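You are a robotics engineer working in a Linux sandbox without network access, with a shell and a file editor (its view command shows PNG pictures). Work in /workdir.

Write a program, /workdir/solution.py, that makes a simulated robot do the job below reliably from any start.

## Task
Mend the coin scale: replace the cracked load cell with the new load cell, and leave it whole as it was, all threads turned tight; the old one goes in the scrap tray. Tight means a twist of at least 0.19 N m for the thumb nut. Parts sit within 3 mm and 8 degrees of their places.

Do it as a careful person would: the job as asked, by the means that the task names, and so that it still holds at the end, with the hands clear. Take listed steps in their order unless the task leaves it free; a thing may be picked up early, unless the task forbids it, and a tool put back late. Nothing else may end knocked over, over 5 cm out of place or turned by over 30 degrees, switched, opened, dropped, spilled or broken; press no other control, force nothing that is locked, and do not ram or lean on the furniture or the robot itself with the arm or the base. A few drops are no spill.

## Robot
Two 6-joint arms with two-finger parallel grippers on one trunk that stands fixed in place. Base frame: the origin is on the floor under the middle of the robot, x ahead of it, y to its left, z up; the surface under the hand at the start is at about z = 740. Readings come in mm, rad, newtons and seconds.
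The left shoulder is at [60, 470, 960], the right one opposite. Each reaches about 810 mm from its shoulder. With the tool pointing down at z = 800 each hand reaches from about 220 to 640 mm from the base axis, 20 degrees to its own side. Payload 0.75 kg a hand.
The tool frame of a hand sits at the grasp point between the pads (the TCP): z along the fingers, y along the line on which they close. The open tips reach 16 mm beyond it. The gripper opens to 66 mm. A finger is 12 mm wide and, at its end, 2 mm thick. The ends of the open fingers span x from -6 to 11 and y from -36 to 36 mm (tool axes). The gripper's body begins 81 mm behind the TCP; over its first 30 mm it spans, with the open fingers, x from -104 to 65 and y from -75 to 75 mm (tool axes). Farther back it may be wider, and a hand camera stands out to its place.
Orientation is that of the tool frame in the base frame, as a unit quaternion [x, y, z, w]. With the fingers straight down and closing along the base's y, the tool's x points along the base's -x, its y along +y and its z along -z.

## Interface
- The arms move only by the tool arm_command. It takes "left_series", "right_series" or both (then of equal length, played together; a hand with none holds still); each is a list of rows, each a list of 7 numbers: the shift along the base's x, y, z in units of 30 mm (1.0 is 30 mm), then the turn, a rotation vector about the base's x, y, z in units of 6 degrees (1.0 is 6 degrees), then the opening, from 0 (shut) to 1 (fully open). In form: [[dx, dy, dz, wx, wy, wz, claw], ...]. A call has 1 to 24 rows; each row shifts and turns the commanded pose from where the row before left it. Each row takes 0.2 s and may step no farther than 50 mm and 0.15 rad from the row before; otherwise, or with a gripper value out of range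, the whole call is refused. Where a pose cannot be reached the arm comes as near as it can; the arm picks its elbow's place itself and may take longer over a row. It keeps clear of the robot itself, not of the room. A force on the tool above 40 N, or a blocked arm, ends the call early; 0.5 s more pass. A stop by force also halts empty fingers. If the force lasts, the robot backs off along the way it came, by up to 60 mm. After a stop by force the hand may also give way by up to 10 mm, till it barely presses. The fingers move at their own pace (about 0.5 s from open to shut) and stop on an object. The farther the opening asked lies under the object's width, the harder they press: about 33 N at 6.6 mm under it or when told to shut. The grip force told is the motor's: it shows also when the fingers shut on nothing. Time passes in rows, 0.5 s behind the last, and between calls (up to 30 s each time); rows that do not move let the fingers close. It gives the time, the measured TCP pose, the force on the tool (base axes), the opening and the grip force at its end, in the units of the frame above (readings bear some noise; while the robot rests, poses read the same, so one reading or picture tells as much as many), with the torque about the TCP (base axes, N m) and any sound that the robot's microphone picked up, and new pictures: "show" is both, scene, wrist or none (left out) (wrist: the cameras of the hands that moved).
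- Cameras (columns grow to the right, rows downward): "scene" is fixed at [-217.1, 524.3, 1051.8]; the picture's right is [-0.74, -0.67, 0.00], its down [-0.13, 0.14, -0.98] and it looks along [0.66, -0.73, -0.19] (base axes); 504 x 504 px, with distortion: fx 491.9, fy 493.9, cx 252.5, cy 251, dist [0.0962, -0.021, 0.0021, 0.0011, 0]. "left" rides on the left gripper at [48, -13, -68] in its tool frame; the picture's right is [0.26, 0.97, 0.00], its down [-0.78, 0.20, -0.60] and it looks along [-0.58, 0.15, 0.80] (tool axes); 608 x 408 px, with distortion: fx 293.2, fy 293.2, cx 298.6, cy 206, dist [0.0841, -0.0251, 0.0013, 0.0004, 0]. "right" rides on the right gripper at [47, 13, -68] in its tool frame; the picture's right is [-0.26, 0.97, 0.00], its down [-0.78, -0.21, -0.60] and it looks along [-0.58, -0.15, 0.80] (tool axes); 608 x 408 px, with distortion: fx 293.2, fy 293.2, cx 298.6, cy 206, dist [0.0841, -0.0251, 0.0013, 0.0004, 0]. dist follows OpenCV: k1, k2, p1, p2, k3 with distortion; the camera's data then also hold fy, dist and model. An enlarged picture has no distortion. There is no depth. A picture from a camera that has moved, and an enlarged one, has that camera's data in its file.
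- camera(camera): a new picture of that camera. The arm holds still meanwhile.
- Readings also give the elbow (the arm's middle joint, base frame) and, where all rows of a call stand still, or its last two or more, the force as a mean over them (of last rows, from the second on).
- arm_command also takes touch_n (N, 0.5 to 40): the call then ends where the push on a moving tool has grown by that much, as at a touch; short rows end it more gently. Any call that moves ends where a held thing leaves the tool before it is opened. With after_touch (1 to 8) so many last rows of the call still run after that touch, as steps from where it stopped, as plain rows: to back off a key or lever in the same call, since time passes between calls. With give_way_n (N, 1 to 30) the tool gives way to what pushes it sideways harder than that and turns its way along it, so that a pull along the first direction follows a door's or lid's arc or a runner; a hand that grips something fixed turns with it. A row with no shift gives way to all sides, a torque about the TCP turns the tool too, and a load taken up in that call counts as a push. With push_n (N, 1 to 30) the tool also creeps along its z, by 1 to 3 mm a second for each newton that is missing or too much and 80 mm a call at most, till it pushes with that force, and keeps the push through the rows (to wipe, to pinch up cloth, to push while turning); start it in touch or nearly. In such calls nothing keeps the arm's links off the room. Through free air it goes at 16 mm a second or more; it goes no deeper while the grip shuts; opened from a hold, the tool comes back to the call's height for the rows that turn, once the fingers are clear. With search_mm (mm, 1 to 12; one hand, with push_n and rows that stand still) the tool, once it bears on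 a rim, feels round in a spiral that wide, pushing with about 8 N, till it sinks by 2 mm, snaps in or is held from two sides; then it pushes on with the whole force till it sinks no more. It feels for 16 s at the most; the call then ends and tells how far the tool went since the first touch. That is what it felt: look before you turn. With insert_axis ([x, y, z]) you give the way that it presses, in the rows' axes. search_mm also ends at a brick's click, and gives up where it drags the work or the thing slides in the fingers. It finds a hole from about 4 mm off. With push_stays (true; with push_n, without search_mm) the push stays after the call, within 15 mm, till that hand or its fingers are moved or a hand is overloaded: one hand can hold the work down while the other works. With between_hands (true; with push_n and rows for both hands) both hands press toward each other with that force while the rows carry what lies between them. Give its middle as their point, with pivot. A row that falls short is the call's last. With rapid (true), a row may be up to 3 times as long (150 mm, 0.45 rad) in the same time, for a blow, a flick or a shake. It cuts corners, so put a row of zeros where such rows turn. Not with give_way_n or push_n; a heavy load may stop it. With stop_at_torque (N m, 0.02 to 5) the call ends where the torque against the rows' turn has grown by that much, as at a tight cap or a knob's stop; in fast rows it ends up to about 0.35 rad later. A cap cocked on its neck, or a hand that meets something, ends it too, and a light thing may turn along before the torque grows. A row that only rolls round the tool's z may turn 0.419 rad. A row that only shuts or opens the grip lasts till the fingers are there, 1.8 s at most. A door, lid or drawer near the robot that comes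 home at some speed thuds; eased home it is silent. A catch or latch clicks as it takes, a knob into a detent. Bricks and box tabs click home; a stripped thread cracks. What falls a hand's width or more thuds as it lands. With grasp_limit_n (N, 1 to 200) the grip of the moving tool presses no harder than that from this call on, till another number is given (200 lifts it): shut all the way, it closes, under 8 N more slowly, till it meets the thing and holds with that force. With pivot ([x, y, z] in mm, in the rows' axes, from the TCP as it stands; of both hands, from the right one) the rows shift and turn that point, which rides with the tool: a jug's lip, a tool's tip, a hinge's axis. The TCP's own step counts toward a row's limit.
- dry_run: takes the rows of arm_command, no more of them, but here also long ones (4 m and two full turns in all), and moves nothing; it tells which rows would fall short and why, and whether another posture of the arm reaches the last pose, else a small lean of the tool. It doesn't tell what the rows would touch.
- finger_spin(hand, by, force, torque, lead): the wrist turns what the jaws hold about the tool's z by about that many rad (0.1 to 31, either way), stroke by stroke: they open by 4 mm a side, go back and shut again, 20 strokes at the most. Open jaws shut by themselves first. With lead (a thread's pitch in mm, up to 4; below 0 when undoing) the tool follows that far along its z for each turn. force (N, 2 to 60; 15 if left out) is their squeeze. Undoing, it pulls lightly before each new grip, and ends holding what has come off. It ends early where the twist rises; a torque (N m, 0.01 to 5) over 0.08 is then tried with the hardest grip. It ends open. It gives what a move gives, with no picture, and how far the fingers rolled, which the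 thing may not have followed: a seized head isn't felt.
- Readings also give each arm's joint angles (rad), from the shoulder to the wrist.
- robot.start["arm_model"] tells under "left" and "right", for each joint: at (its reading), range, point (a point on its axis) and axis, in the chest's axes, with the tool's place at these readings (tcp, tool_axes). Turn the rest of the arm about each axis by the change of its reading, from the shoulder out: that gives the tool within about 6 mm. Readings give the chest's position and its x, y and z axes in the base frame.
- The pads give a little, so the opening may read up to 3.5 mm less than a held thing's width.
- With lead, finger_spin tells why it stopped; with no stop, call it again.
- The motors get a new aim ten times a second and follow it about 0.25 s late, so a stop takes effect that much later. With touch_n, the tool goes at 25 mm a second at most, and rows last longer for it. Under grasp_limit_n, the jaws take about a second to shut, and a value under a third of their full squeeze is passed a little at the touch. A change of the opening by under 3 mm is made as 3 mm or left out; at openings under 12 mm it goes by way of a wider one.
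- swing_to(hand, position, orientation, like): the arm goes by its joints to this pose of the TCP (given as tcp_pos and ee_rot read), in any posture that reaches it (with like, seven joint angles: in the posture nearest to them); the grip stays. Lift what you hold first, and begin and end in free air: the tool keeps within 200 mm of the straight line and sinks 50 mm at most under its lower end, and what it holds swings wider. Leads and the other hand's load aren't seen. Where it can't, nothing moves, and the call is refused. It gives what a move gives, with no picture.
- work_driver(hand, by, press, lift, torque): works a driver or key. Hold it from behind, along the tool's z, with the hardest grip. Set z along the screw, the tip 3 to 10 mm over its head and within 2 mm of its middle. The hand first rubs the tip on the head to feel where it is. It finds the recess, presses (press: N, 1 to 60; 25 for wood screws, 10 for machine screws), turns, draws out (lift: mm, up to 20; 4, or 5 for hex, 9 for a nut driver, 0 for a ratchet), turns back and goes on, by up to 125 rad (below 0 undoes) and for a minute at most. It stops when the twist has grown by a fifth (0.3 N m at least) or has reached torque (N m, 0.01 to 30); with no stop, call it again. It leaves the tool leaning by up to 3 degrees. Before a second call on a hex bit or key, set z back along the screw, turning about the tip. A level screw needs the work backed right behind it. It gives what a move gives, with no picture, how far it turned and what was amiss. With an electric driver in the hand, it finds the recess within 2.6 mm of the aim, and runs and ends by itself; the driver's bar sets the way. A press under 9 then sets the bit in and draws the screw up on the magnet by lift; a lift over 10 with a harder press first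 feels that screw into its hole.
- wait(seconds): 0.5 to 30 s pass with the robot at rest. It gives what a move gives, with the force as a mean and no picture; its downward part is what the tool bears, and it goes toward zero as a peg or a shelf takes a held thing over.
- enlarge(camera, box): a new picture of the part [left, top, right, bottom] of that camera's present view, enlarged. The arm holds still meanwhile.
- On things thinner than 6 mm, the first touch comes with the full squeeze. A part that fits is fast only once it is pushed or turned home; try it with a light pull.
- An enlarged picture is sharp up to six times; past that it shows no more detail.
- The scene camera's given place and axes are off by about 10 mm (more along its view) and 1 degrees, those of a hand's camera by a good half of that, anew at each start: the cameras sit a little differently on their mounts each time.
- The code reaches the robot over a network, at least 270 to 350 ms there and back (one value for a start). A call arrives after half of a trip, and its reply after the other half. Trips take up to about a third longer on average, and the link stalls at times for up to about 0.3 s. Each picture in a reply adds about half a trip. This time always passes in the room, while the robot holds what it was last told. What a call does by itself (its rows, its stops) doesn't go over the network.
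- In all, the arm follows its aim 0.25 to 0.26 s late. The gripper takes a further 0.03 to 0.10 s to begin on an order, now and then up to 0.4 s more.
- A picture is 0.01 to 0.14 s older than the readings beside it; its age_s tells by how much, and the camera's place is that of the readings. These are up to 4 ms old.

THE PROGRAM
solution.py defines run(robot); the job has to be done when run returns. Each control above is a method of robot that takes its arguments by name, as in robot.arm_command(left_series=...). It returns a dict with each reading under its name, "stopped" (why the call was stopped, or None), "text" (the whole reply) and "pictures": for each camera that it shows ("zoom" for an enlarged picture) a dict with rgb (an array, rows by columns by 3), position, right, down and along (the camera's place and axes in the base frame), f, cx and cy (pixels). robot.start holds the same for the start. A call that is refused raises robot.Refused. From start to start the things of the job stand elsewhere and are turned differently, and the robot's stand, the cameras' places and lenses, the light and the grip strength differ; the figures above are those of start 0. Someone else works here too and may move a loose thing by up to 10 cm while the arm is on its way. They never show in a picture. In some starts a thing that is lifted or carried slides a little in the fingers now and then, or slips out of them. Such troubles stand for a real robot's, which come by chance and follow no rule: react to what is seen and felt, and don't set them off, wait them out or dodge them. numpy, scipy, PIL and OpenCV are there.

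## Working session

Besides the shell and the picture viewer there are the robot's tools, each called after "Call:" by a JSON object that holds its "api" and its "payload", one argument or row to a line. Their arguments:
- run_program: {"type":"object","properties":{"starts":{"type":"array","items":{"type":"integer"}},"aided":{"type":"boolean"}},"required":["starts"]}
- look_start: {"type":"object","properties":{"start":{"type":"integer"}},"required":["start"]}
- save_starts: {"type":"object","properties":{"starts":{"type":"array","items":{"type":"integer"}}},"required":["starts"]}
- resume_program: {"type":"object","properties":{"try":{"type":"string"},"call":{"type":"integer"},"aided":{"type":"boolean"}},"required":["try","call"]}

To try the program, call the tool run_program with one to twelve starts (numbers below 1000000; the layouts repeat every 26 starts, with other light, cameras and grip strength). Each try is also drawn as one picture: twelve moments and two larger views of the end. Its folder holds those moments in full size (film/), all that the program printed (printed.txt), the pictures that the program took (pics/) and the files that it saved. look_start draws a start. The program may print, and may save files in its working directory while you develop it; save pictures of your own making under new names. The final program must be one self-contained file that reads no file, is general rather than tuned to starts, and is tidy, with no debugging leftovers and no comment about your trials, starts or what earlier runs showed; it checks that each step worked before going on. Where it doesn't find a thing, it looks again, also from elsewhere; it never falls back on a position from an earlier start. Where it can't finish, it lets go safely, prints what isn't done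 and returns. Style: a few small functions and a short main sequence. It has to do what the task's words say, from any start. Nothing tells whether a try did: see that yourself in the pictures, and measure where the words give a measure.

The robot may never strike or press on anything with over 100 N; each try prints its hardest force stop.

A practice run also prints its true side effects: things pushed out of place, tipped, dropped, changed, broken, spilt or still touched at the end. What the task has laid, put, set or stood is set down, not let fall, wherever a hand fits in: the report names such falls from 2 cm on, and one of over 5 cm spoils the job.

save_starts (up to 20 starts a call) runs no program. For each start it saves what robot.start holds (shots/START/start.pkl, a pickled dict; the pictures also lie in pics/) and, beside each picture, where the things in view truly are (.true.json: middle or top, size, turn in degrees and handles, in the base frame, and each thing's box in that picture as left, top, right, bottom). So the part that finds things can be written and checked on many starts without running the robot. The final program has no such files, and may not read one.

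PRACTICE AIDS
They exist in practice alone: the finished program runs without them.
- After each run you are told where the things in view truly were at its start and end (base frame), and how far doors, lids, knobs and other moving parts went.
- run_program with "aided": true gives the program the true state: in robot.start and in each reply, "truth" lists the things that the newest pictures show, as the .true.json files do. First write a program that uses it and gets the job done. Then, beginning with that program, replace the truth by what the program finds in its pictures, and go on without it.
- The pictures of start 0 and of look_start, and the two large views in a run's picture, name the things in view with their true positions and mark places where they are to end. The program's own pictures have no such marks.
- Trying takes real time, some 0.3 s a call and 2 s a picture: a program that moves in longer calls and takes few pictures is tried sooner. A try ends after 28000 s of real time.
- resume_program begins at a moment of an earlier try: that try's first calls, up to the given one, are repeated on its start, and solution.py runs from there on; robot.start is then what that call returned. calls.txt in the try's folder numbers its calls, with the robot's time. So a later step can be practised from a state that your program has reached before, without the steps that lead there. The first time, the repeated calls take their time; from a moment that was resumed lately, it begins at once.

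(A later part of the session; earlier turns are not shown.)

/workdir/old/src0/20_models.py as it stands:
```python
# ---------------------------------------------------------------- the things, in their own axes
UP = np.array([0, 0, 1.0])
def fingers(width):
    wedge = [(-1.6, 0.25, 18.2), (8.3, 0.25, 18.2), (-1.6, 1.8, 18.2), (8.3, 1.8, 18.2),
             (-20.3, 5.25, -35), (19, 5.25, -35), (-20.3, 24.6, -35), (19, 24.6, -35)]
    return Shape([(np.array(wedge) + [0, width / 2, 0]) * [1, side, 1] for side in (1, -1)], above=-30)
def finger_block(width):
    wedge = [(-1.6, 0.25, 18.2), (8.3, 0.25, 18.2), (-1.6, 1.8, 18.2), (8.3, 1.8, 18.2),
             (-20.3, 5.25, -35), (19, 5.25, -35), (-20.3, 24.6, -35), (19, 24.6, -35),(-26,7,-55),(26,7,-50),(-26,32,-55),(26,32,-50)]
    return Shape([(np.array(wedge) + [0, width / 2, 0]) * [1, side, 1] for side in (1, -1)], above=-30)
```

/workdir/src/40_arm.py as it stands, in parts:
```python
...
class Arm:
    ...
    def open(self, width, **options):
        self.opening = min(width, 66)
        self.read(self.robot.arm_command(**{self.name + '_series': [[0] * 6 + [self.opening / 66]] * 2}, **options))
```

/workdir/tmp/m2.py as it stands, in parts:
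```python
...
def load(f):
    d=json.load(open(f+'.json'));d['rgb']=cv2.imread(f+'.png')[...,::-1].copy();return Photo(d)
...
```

```bash
cd /workdir; sed -n '/snapshot surveyed/,$p' runs/016*/log.txt | sed 's/ dq \[[^]]*\]//' | cut -c1-230
```

```text
[42 108s] === snapshot surveyed
[42 108s] PLAN coin scoop cost 0.05 left grip at [-0.   0.  29.9] z [ 0. -0. -1.] x [-0.  1. -0.]
[43 113s] move left 22 to [ -0.01 -25.01 120.4 ] err [3.71 2.61 3.21 0.09 0.07 0.09] F [-8.4  7.8 -0.9] M [-0.02 -0.07  0.07] w 65.9  
[44 113s]   scale left share 0.85 miss [ 0.76  0.07 -1.75  0.22  0.31  0.08] sd [0.13 0.43 0.16 0.22 0.07 0.12] 
[45 115s] move left 2 to [ -0.04 -25.   111.47] err [ 1.13  1.31 -1.38  0.28  0.27  0.13] F [ 7.7 -7.8 -1. ] M [ 0.04  0.04 -0.06] w 65.9  
[46 116s] move left 1 to [ -0.01 -25.   111.42] err [ 0.58  1.7  -3.8   0.27  0.25  0.28] F [ 4.8 -5.  -1.7] M [-0.04 -0.08 -0.05] w 65.9  
[47 117s] move left 1 to [ -0.01 -25.   111.42] err [ 0.79  0.3  -0.99  0.1   0.09 -0.29] F [ 6.6 -6.2 -2.3] M [ 0.06 -0.01  0.07] w 65.9  
[48 117s]   scale left share 0.84 miss [ 0.79 -1.24  2.65 -0.17 -0.48  0.08] sd [0.12 0.37 0.15 0.21 0.06 0.11] 
[49 120s] move left 3 to [ -0.1  -24.89  92.04] err [ 0.84 -0.68  7.06 -0.35 -0.63  0.17] F [-1.   1.6  1.3] M [ 0.   -0.06 -0.04] w 65.9  
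[50 121s] move left 1 to [ -0.01 -24.98  92.18] err [-0.98 -1.2   2.91 -0.41 -0.03 -0.26] F [-4.2  3.5  1.7] M [0.06 0.03 0.02] w 65.9  
[51 122s] move left 1 to [ -0.01 -24.99  92.18] err [-0.6   0.69 -0.2   0.24 -0.05 -0.18] F [-7.1  8.1  1. ] M [-0.05  0.01 -0.02] w 65.9  
[52 124s] open left 0 -> 56.2 33.2 F [-3.7  4.   1.7] M [ 0.07  0.03 -0.07] at [ -0.11 -24.2   92.07]
[53 126s] move left 5 to [ -0.2  -24.1  116.93] err [-0.62  1.06 -8.18  0.59  0.71  0.26] F [ 2.2 -2.4 -4.3] M [ 0.02 -0.05 -0.03] w 56.2  
[54 126s]   scale left share 0.83 miss [-0.08  2.17  0.34 -0.05 -0.12 -0.07] sd [1.48 4.21 5.37 2.03 0.58 0.84] 
[54 126s]   spot coin scoop held True share 0.84 n 130 moved [-0.03 -2.09  1.99 -0.02 -0.25  0.16] at [ -1.15 -24.4   80.64   0.69   0.46   0.32]
[55 130s] move left 14 to [-140.3   102.52   39.43] err [-2.27  3.09 -1.05  0.11 -0.11  0.35] F [ 1.1 -1.2  0.8] M [0.04 0.05 0.  ] w 56.2  
[56 130s]   scale left share 0.82 miss [-0.48  0.53 -0.05  0.36  0.64  0.14] sd [0.78 0.53 1.03 0.3  0.45 0.32] 
[56 130s]   spot coin scoop held True share 0.81 n 131 moved [-0.46  0.09  0.55  0.71  0.93  0.44] at [-143.59  103.66   10.21    0.95    1.16    0.85]
[57 133s] move left 5 to [-139.87  103.1    23.29] err [-2.03  2.11  4.03  0.34  0.46  0.04] F [-1.9  3.3 16.8] M [0.37 0.55 0.09] w 56.2  
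[58 134s] move left 1 to [-141.9   105.21   27.32] err [-0.1  -0.1  -0.   -0.08 -0.08 -0.16] F [ 1.6 -2.1  7.7] M [0.05 0.13 0.06] w 56.2  
[59 135s] open left 68 -> 65.9 0.0 F [ 0.2 -1.   0.6] M [-0.03 -0.02 -0.05] at [-142.98  105.9    26.63]
[60 137s] move left 3 to [-142.91  105.86   54.96] err [-1.98  2.66 -2.92  0.35  0.3  -0.07] F [-0.4  0.4 -3.4] M [-0.05 -0.06  0.03] w 65.9  
[61 137s]   scale left share 0.81 miss [-0.12 -0.12  0.08 -0.03  0.09 -0.02] sd [0.6  0.47 0.84 0.23 0.41 0.22] 
[61 137s]   spot coin scoop  True share 0.83 n 134 moved [ 0.09  0.95 -0.44  0.27 -0.51 -0.31] at [-142.11  103.19   -0.33    0.59   -0.07   -0.27]
[61 137s] === snapshot scoop
[61 137s] PLAN scoop carrier cost 0.01 left grip at [-0.   0.  21.9] z [ 0. -0. -1.] x [-0.  1. -0.]
[62 141s] move left 13 to [  0.35 -25.08 101.38] err [ 0.03 -1.91  3.07 -0.25 -0.03 -0.39] F [-8.   7.7  0.3] M [-0.06 -0.02 -0.04] w 44.0  
[63 141s]   scale left share 0.76 miss [ 0.75 -0.28 -1.57  0.37  0.46 -0.01] sd [0.13 0.14 0.16 0.1  0.07 0.12] 
[64 143s] move left 2 to [ -0.05 -24.98  92.02] err [ 0.51 -0.98  0.41 -0.08  0.18  0.07] F [ 5.6 -5.8  0. ] M [ 0.03  0.   -0.04] w 44.0  
[65 143s]   scale left share 0.74 miss [ 0.06  0.02  0.03  0.21  0.13 -0.01] sd [0.12 0.12 0.15 0.09 0.07 0.11] 
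[66 145s] move left 3 to [ -0.08 -24.98  72.07] err [ 1.3   0.5   3.51 -0.32 -0.56  0.21] F [0.  0.3 1.4] M [ 0.03  0.06 -0.04] w 44.0  
[67 146s] move left 1 to [ -0.02 -25.    71.93] err [-0.5   0.11 -0.59 -0.12  0.09 -0.03] F [-6.4  7.4  0.8] M [-0.01 -0.06  0.06] w 44.0  
[68 148s] open left 0 -> 29.2 33.2 F [-6.3  6.2  0.3] M [-0.01 -0.03  0.03] at [ -0.22 -25.09  71.54]
[69 150s] move left 5 to [ -0.28 -25.07  96.65] err [-1.21  0.98 -9.67  0.75  0.7  -0.23] F [ 0.3 -0.2 -3.8] M [-0.03 -0.05 -0.04] w 29.2  
[70 150s]   scale left share 0.76 miss [ 0.01  0.62 -0.4  -0.14 -0.06  0.04] sd [0.2  0.21 0.16 0.26 0.11 0.16] 
[70 150s]   spot scoop carrier held True share 0.77 n 125 moved [-0.11 -0.3  -0.41  0.05 -0.29  0.36] at [ -1.57 -23.52  64.64   0.73   0.34   0.18]
[71 154s] move left 12 to [-116.21  -68.02   34.56] err [-0.79 -0.66  0.6  -0.01  0.01 -0.06] F [ 0.8 -1.4  1.5] M [ 0.08 -0.01  0.  ] w 29.2  
[72 154s]   scale left share 0.74 miss [-1.41  1.   -2.63 -0.26 -1.48 -0.24] sd [0.35 1.32 0.6  1.04 0.33 0.78] 
[72 154s]   spot scoop carrier held True share 0.73 n 125 moved [-0.01  0.03  0.18 -0.05 -0.06  0.03] at [-117.63  -68.29   11.61   -0.24   -0.64   -0.03]
[73 156s] move left 5 to [-115.91  -67.86   17.92] err [ 0.26 -1.04  3.   -0.07 -0.16 -0.04] F [-4.7  5.8  4.9] M [-0.14 -0.11  0.01] w 29.2  
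[74 157s] move left 1 to [-115.65  -68.9    20.93] err [ 0.    0.1   0.1   0.08  0.08 -0.  ] F [-4.1  6.1  2.1] M [-0.09 -0.1   0.02] w 29.2  
[75 159s] open left 42 -> 42.5 0.0 F [ 1.  -1.8  1. ] M [0.09 0.05 0.07] at [-114.55  -69.91   20.65]
[76 160s] move left 3 to [-114.46  -69.97   49.86] err [-1.3   3.16 -7.68  0.83  0.62 -0.24] F [ 0.  -0.1 -3.9] M [-0.05 -0.1  -0.02] w 42.5  
[77 160s]   scale left share 0.75 miss [-0.8  -1.16 -0.76  0.76 -1.4   0.31] sd [0.31 0.83 0.46 0.76 0.3  0.54] 
[77 160s]   spot scoop carrier  True share 0.74 n 125 moved [ 0.29 -0.11 -0.75 -0.09 -1.14  0.1 ] at [-115.34  -69.21   -1.61   -0.16   -1.26    0.06]
[77 160s] === snapshot carrier
[78 165s] move left 15 to [-27.47  72.08 103.17] err [-0.37 -0.99 -0.33 -0.   -0.07 -0.  ] F [ 5.4 -4.6 -1.8] M [ 0.    0.06 -0.06] w 39.2  
[79 165s]   scale left share 0.78 miss [ 0.22  0.19  0.08  0.03 -0.12  0.01] sd [0.14 0.14 0.15 0.08 0.08 0.07] 
[80 167s] move left 2 to [-28.01  71.99  93.41] err [ 1.36 -0.56  4.99 -0.65 -0.41  0.28] F [0.7 0.  1.5] M [ 0.07  0.   -0.02] w 39.2  
[81 168s] move left 1 to [-28.   72.   93.4] err [ 1.35  0.93  1.81 -0.1  -0.27  0.38] F [-1.   2.2  0.7] M [ 0.01 -0.06  0.02] w 39.2  
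[82 169s] move left 1 to [-28.01  72.    93.4 ] err [ 0.14  0.61  0.12 -0.   -0.05 -0.24] F [-1.9  2.9  0.4] M [ 0.02 -0.04  0.04] w 39.2  
[83 169s]   scale left share 0.76 miss [-0.66 -0.41 -0.78  0.08  0.18 -0.12] sd [0.14 0.13 0.14 0.08 0.08 0.07] 
[84 171s] move left 2 to [-27.96  72.01  79.06] err [-0.39 -1.    0.84  0.1   0.19 -0.09] F [ 0.5 -0.2  1.3] M [ 0.08  0.06 -0.05] w 39.2  
[85 173s] open left 0 -> 24.1 33.3 F [0.4 0.4 4.2] M [ 0.06 -0.1   0.02] at [-28.05  71.51  79.5 ]
[85 173s] === snapshot nut
[86 173s]   scale left share 0.78 miss [ 0.52  0.44  0.4  -0.08 -0.13 -0.03] sd [0.15 0.15 0.15 0.1  0.11 0.07] 
[87 241s] finger_spin {'hand': 'left', 'by': -12, 'force': 25, 'lead': -1, 'torque': 0.6} -> fingers rolled: -8.046 | strokes: 7
[87 241s] [-27.96  72.84  86.93] 38.5
[88 241s]   scale left share 0.70 miss [ 0.64  0.27 -0.78  0.3   0.19 -0.07] sd [0.14 0.15 0.16 0.12 0.14 0.1 ] 
[88 241s] cpu 18.628782198
```

```bash
cd /workdir; python3 tools/show.py 016 48 54 56 61 65 70 72 77 83 86 88 79; cat runs/016*/printed.txt | tail -5
```

```text
(no output)
```

View /workdir/tmp/a.png

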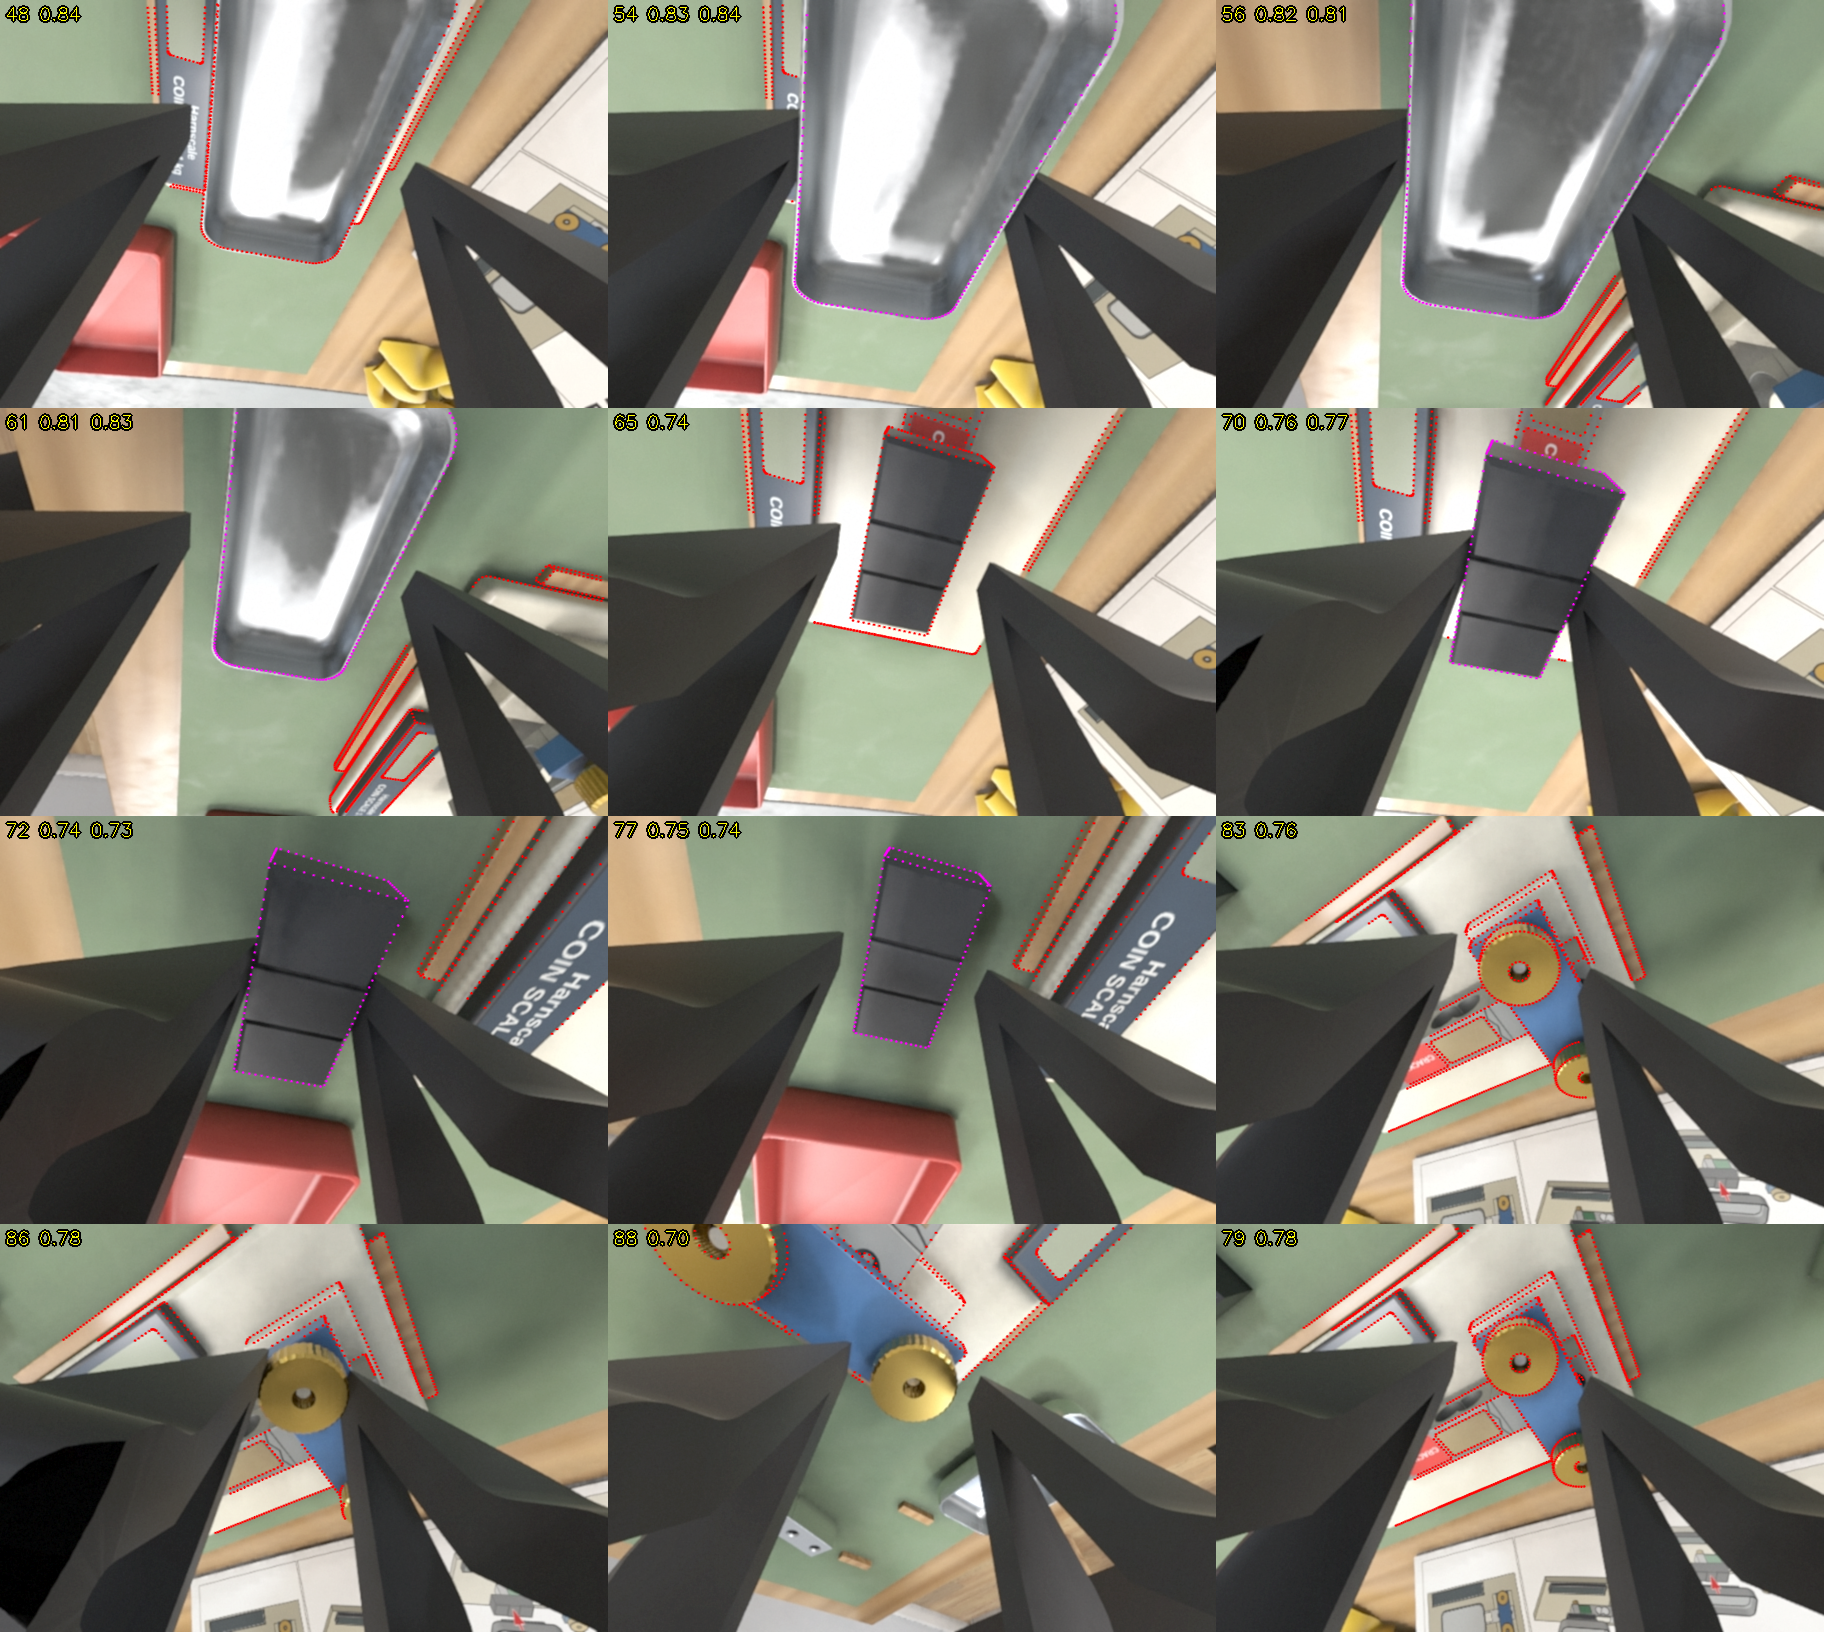

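```bash
cd /workdir; python3 - <<'E'
import pickle,glob,cv2,numpy as np
L=pickle.load(open(glob.glob('runs/016*/log.pkl')[0],'rb'))
ims=[cv2.resize(e['state']['free'].astype(np.uint8)[::-1,::-1]*255,None,fx=4,fy=4,interpolation=0) for e in L if e['kind']=='snap']
cv2.imwrite('tmp/a.png',np.vstack([cv2.copyMakeBorder(i,4,4,4,4,0,value=128) for i in (ims[0],ims[-1])]))
E
sed -n '/snapshot surveyed/,$p' runs/016*/log.txt | grep move | sed 's/ F \[.*//' | cut -c1-150 | head -30
```

```text
[43 113s] move left 22 to [ -0.01 -25.01 120.4 ] err [3.71 2.61 3.21 0.09 0.07 0.09] dq [ -7.7   5.4 -21.2  -0.2  17.8  -6.2]
[45 115s] move left 2 to [ -0.04 -25.   111.47] err [ 1.13  1.31 -1.38  0.28  0.27  0.13] dq [ -3.1   8.3 -11.4   0.1   9.9  -0.8]
[46 116s] move left 1 to [ -0.01 -25.   111.42] err [ 0.58  1.7  -3.8   0.27  0.25  0.28] dq [-2.8  5.6  2.  -0.  -1.1  2.2]
[47 117s] move left 1 to [ -0.01 -25.   111.42] err [ 0.79  0.3  -0.99  0.1   0.09 -0.29] dq [-1.4  5.5 -7.4 -0.   4.2 -6.3]
[49 120s] move left 3 to [ -0.1  -24.89  92.04] err [ 0.84 -0.68  7.06 -0.35 -0.63  0.17] dq [  1.2 -14.    3.2  -3.7  -1.2   4.6]
[50 121s] move left 1 to [ -0.01 -24.98  92.18] err [-0.98 -1.2   2.91 -0.41 -0.03 -0.26] dq [ 1.1 -7.8  5.4  4.6 -3.1 -4.2]
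[51 122s] move left 1 to [ -0.01 -24.99  92.18] err [-0.6   0.69 -0.2   0.24 -0.05 -0.18] dq [ 1.1 -2.1  4.8 -3.5 -0.2 -1.4]
[53 126s] move left 5 to [ -0.2  -24.1  116.93] err [-0.62  1.06 -8.18  0.59  0.71  0.26] dq [-1.3 17.7 -6.6  1.9  4.9  3.1]
[54 126s]   spot coin scoop held True share 0.84 n 130 moved [-0.03 -2.09  1.99 -0.02 -0.25  0.16] at [ -1.15 -24.4   80.64   0.69   0.46   0.32]
[55 130s] move left 14 to [-140.3   102.52   39.43] err [-2.27  3.09 -1.05  0.11 -0.11  0.35] dq [  0.4  -6.   16.5  -4.  -10.4   9.4]
[56 130s]   spot coin scoop held True share 0.81 n 131 moved [-0.46  0.09  0.55  0.71  0.93  0.44] at [-143.59  103.66   10.21    0.95    1.16    0.85
[57 133s] move left 5 to [-139.87  103.1    23.29] err [-2.03  2.11  4.03  0.34  0.46  0.04] dq [ -0.7 -12.4   3.4   3.3  18.8  -2.5]
[58 134s] move left 1 to [-141.9   105.21   27.32] err [-0.1  -0.1  -0.   -0.08 -0.08 -0.16] dq [ 0.4 -0.8  1.7 -0.1 -2.8 -2.4]
[60 137s] move left 3 to [-142.91  105.86   54.96] err [-1.98  2.66 -2.92  0.35  0.3  -0.07] dq [-0.7  2.9  8.6 -0.2 -3.5 -1.7]
[61 137s]   spot coin scoop  True share 0.83 n 134 moved [ 0.09  0.95 -0.44  0.27 -0.51 -0.31] at [-142.11  103.19   -0.33    0.59   -0.07   -0.27]
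[62 141s] move left 13 to [  0.35 -25.08 101.38] err [ 0.03 -1.91  3.07 -0.25 -0.03 -0.39] dq [  1.4   1.8 -13.8   2.7   8.6  -5.9]
[64 143s] move left 2 to [ -0.05 -24.98  92.02] err [ 0.51 -0.98  0.41 -0.08  0.18  0.07] dq [ -0.6   6.8 -14.4   3.3   8.8   0.1]
[66 145s] move left 3 to [ -0.08 -24.98  72.07] err [ 1.3   0.5   3.51 -0.32 -0.56  0.21] dq [ -1.1 -12.6  12.6  -3.4 -10.9   3.4]
[67 146s] move left 1 to [ -0.02 -25.    71.93] err [-0.5   0.11 -0.59 -0.12  0.09 -0.03] dq [-0.4 -2.   6.   2.7 -4.5 -1.6]
[69 150s] move left 5 to [ -0.28 -25.07  96.65] err [-1.21  0.98 -9.67  0.75  0.7  -0.23] dq [ 0.3 20.8 -7.6 -0.2  4.8 -3.6]
[70 150s]   spot scoop carrier held True share 0.77 n 125 moved [-0.11 -0.3  -0.41  0.05 -0.29  0.36] at [ -1.57 -23.52  64.64   0.73   0.34   0.18]
[71 154s] move left 12 to [-116.21  -68.02   34.56] err [-0.79 -0.66  0.6  -0.01  0.01 -0.06] dq [ 1.8 -0.6 -1.1  0.3  1.6  0.6]
[72 154s]   spot scoop carrier held True share 0.73 n 125 moved [-0.01  0.03  0.18 -0.05 -0.06  0.03] at [-117.63  -68.29   11.61   -0.24   -0.64   -0
[73 156s] move left 5 to [-115.91  -67.86   17.92] err [ 0.26 -1.04  3.   -0.07 -0.16 -0.04] dq [ 1.3 -3.5 -4.1 -1.9  5.2  1.6]
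[74 157s] move left 1 to [-115.65  -68.9    20.93] err [ 0.    0.1   0.1   0.08  0.08 -0.  ] dq [-0.2  0.9 -2.2  0.4  3.3 -0.4]
[76 160s] move left 3 to [-114.46  -69.97   49.86] err [-1.3   3.16 -7.68  0.83  0.62 -0.24] dq [-1.7 13.3  1.8  1.6  2.9 -6.4]
[77 160s]   spot scoop carrier  True share 0.74 n 125 moved [ 0.29 -0.11 -0.75 -0.09 -1.14  0.1 ] at [-115.34  -69.21   -1.61   -0.16   -1.26    0.06]
[78 165s] move left 15 to [-27.47  72.08 103.17] err [-0.37 -0.99 -0.33 -0.   -0.07 -0.  ] dq [ 2.4  1.  -0.6 -0.9 -1.4  2.7]
[80 167s] move left 2 to [-28.01  71.99  93.41] err [ 1.36 -0.56  4.99 -0.65 -0.41  0.28] dq [ -2.5 -11.2   1.8   4.4  -3.5   0.3]
[81 168s] move left 1 to [-28.   72.   93.4] err [ 1.35  0.93  1.81 -0.1  -0.27  0.38] dq [-2.5 -4.4  1.1 -2.  -1.4  5. ]
```

View /workdir/tmp/a.png

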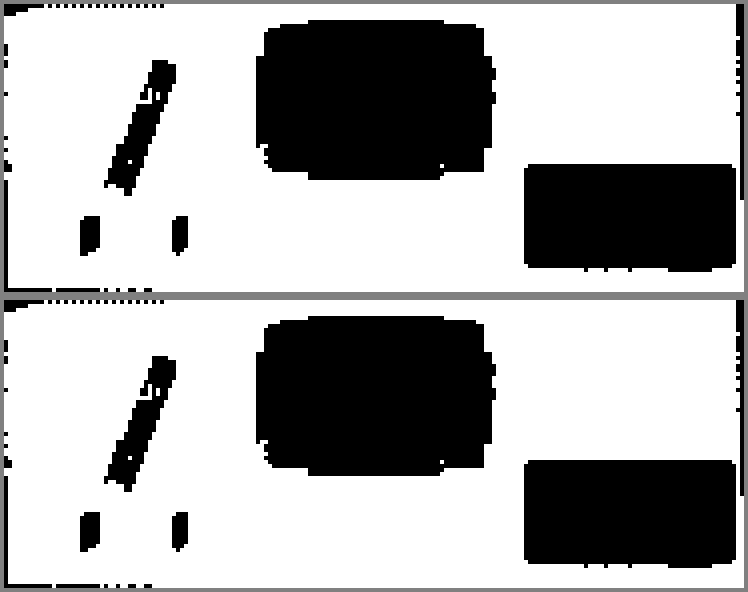

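```bash
cd /workdir; ls; ls src dev exp tools; wc -l src/*.py; cat src/10_geometry.py src/20_models.py
```

```text
dev
exp
old
pics
runs
shots
solution.py
src
start0
tmp
tools
dev:
log.py

exp:
e1.py
e2.py
e3.py
e4.py
e5.py
e6.py
e7.py
kin.py
lib0.py
lib1.py

src:
10_geometry.py
20_models.py
30_photo.py
40_arm.py
50_bench.py
60_skills.py

tools:
build.py
dev.py
pmodel.py
sheet.py
show.py
table.py
tile.py
  144 src/10_geometry.py
   37 src/20_models.py
  181 src/30_photo.py
  168 src/40_arm.py
  185 src/50_bench.py
  153 src/60_skills.py
  868 total
import copy
from functools import lru_cache

import cv2
import numpy as np
from scipy.spatial import ConvexHull
from scipy.spatial.transform import Rotation

inv, norm = np.linalg.inv, np.linalg.norm


# ---------------------------------------------------------------- poses (4 x 4; mm, degrees)

def pose(shift=(0, 0, 0), turn=(0, 0, 0)):
    T = np.eye(4)
    T[:3, :3], T[:3, 3] = cv2.Rodrigues(np.radians(np.array(turn, float)))[0], shift
    return T


def at(x=0, y=0, z=0, yaw=0):
    return pose((x, y, z), (0, 0, yaw))


def turn_of(T):
    return Rotation.from_matrix(T[:3, :3]).as_rotvec(degrees=True)


def six(T):
    return np.r_[T[:3, 3], turn_of(T)]


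def gap(A, B):
    """The shift and turn, in the outer axes, that take pose A to pose B."""
    return np.r_[B[:3, 3] - A[:3, 3], turn_of(B @ inv(A))]


def nudged(T, step):
    """The pose T after a shift, and a turn about its own origin, both in the outer axes."""
    return pose(T[:3, 3] + step[:3], step[3:]) @ pose(-T[:3, 3]) @ T


def carry(T, points):
    return np.asarray(points, float) @ T[:3, :3].T + T[:3, 3]


def raised(T, height):
    return at(z=height) @ T


def yaw_of(T):
    return np.degrees(np.arctan2(T[1, 0] - T[0, 1], T[0, 0] + T[1, 1]))


def tilt_of(T):
    return np.degrees(np.arccos(np.clip(T[2, 2], -1, 1)))


# ---------------------------------------------------------------- shapes

def ring(x, y, z, half_x, half_y, radius=0, steps=6):
    """The outline of a level rectangle with round corners."""
    points = []
    for k, (sx, sy) in enumerate([(1, 1), (-1, 1), (-1, -1), (1, -1)]):
        for a in (k + np.linspace(0, 1, steps + 1 if radius else 1)) * np.pi / 2:
            points.append((x + sx * (half_x - radius) + radius * np.cos(a),
                           y + sy * (half_y - radius) + radius * np.sin(a), z))
    return np.array(points)


def circle(x, y, z, radius):
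    return ring(x, y, z, radius, radius, radius, 8 if radius > 6 else 4)


def block(x, y, half_x, half_y, bottom, top, radius=0):
    return np.vstack([ring(x, y, z, half_x, half_y, radius) for z in (bottom, top)])


def slab(half_x, half_y, bottom, top, radius):
    """A block with all its edges rounded."""
    rings = []
    for a in np.radians([0, 30, 60, 90]):
        out, rise = radius * np.cos(a) + 0.05, radius * (1 - np.sin(a))
        rings += [ring(0, 0, z, half_x - radius + out, half_y - radius + out, out, 3)
                  for z in (bottom + rise, top - rise)]
    return np.vstack(rings)


def post(x, y, radius, bottom, top):
    return np.vstack([circle(x, y, z, radius) for z in (bottom, top)])


class Shape:
    """Convex solids and outlines drawn on them, as the edge points that a camera can see."""

    def __init__(self, solids, outlines=(), spacing=2.0, above=-np.inf):
        self.corners, self.planes, edges = [np.array(s, float) for s in solids], [], []
        for points in self.corners:
            hull = ConvexHull(points)
            self.planes.append(np.unique(hull.equations.round(5), axis=0))
            for i, j in ((i, j) for i, near in enumerate(hull.neighbors) for j in near if i < j):
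                n, m = hull.equations[[i, j], :3]
                if n @ m < 0.9995:
                    a, b = points[np.intersect1d(hull.simplices[i], hull.simplices[j])]
                    edges.append((a, b, n, m, n @ m < 0.8))
        for line, n in outlines:
            edges += [(a, b, n, n, True) for a, b in zip(line, np.roll(line, 1, 0)) if norm(a - b) > 1e-6]
        rows = []
        for a, b, n, m, sharp in edges:
            count = int(np.ceil(norm(b - a) / spacing))
            rows += [np.r_[a + (b - a) * (k + 0.5) / count, (b - a) / count, n, m, sharp] for k in range(count)]
        rows = np.array([row for row in rows if row[2] > above])
        self.points, self.steps, self.sharp = rows[:, :3], rows[:, 3:6], rows[:, 12] > 0
        self.normals = rows[:, 6:12].reshape(-1, 2, 3)

    def hides(self, eye, points, margin=-0.25):
        """Which points lie behind the solids, grown by margin, as seen from eye."""
        hidden = np.zeros(len(points), bool)
        for planes in self.planes:
            start = planes[:, :3] @ eye + planes[:, 3] - margin
            slope = (points - eye) @ planes[:, :3].T
            cut = -start / np.where(np.abs(slope) < 1e-9, 1e-9, slope)
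            enter = np.where(slope < 0, cut, 0).max(1).clip(0)
            hidden |= enter < np.where(slope >= 0, cut, 1).min(1).clip(None, 1)
        return hidden

    def holds(self, points, margin):
        """Whether any of the points lies in the solids, grown by margin."""
        return any(((points @ planes[:, :3].T + planes[:, 3]).max(1) < margin).any() for planes in self.planes)

    def seen_from(self, eye):
        facing = np.einsum('ijk,ik->ij', self.normals, eye - self.points) > 0
        index = np.flatnonzero(np.where(self.sharp, facing.any(1), facing[:, 0] != facing[:, 1]))
        return index[~self.hides(eye, self.points[index])]


def joined(placed):
    """One shape out of several (shape, pose)."""
    whole = copy.copy(placed[0][0])
    whole.planes = [planes @ inv(T) for shape, T in placed for planes in shape.planes]
    whole.points = np.vstack([carry(T, shape.points) for shape, T in placed])
    whole.steps = np.vstack([shape.steps @ T[:3, :3].T for shape, T in placed])
    whole.normals = np.vstack([shape.normals @ T[:3, :3].T for shape, T in placed])
    whole.sharp = np.concatenate([shape.sharp for shape, _ in placed])
    return whole
# ---------------------------------------------------------------- the things, in their own axes
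# The scale's axes start on the board under the middle of its base; y runs toward the clamp.

UP, DOWN = np.array([0, 0, 1.0]), pose(turn=(0, 180, 0))
STUD_X, STUD_Y, STUD_TOP = 28, 72, 68
BOARD = ring(-45, 0, 0, 145, 370)

BASE = Shape([slab(68, 108, 3.1, 15.7, 3.4), block(0, 72.2, 37.3, 21.8, 15.7, 28),
              block(-53, -33.5, 12.6, 64.3, 16.5, 24.5), post(0, -25, 5.8, 15.7, 27.5)]
             + [block(s * 72.2, 0, 3.8, 64.5, 0, 4.4) for s in (-1, 1)]
             + [block(0, s * 112.4, 40.7, 3.6, 0, 4.4) for s in (-1, 1)]
             + [post(s * STUD_X, STUD_Y, 3, 28, STUD_TOP) for s in (-1, 1)],
             [(ring(-53.1, -1, 25, 7.6, 24.9, 1.5), UP)])
CELL = Shape([block(0, 0, 10.8, 64.9, 0, 22), block(0, -52, 5, 5, 22, 32.5)],
             [(circle(0, y, 22, 3.6), UP) for y in (33, 57)]
             + [(ring(0, 0, 22, 8, 15), UP), (ring(0, -30, 22, 9, 13), UP)])
PLATE = Shape([block(0, 0, 38.8, 13.85, 0.3, 8.8)], [(circle(s * STUD_X, 0, 8.8, 4), UP) for s in (-1, 1)])
NUT = Shape([post(0, 0, 12.9, 4.7, 12.4), post(0, 0, 6.8, 0, 4.7)], [(circle(0, 0, 12.4, 3.4), UP)])
CARRIER = Shape([block(0, 0, 14.8, 30, 0, 20)])
SCOOP = Shape([np.vstack([block(0, 0, 28, 51.4, 12.9, 27.2, 10.3), ring(0, 0, 8.9, 26.1, 49.5, 8.4)]),
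               block(0, 0, 16.5, 32.4, 0, 8.9)])
TRAY = Shape([block(0, 0, 50, 95, 0, 4)] + [block(s * 48.5, 0, 1.5, 90, 4, 30) for s in (-1, 1)]
             + [block(0, s * 93.5, 45, 1.5, 4, 30) for s in (-1, 1)], spacing=4)

FINGER = np.array([(-1.9, 0.25, 16.9), (8, 0.25, 16.9), (-1.9, 1.8, 16.9), (8, 1.8, 16.9),
                   (-20.6, 5.25, -36.3), (18.7, 5.25, -36.3), (-20.6, 24.6, -36.3), (18.7, 24.6, -36.3),
                   (-26, 7, -56), (26, 7, -51), (-26, 32, -56), (26, 32, -51)])
PALM = Shape([block(0, 0, 32, 75, -111, -78), block(-65, 0, 40, 35, -140, -81), block(50, 0, 16, 30, -90, -56)],
             spacing=8)
BEHIND = Shape([[(x, y, z) for x, z in ((110, -20), (310, 340), (500, 340), (500, -20)) for y in (-600, 600)]],
               spacing=200)


@lru_cache(maxsize=None)
def fingers(width, corners=len(FINGER)):
    """Both fingers in the tool's axes; the first eight corners are the wedges that the camera sees."""
    return Shape([(FINGER[:corners] + [0, width / 2, 0]) * [1, side, 1] for side in (1, -1)], above=-31)
```

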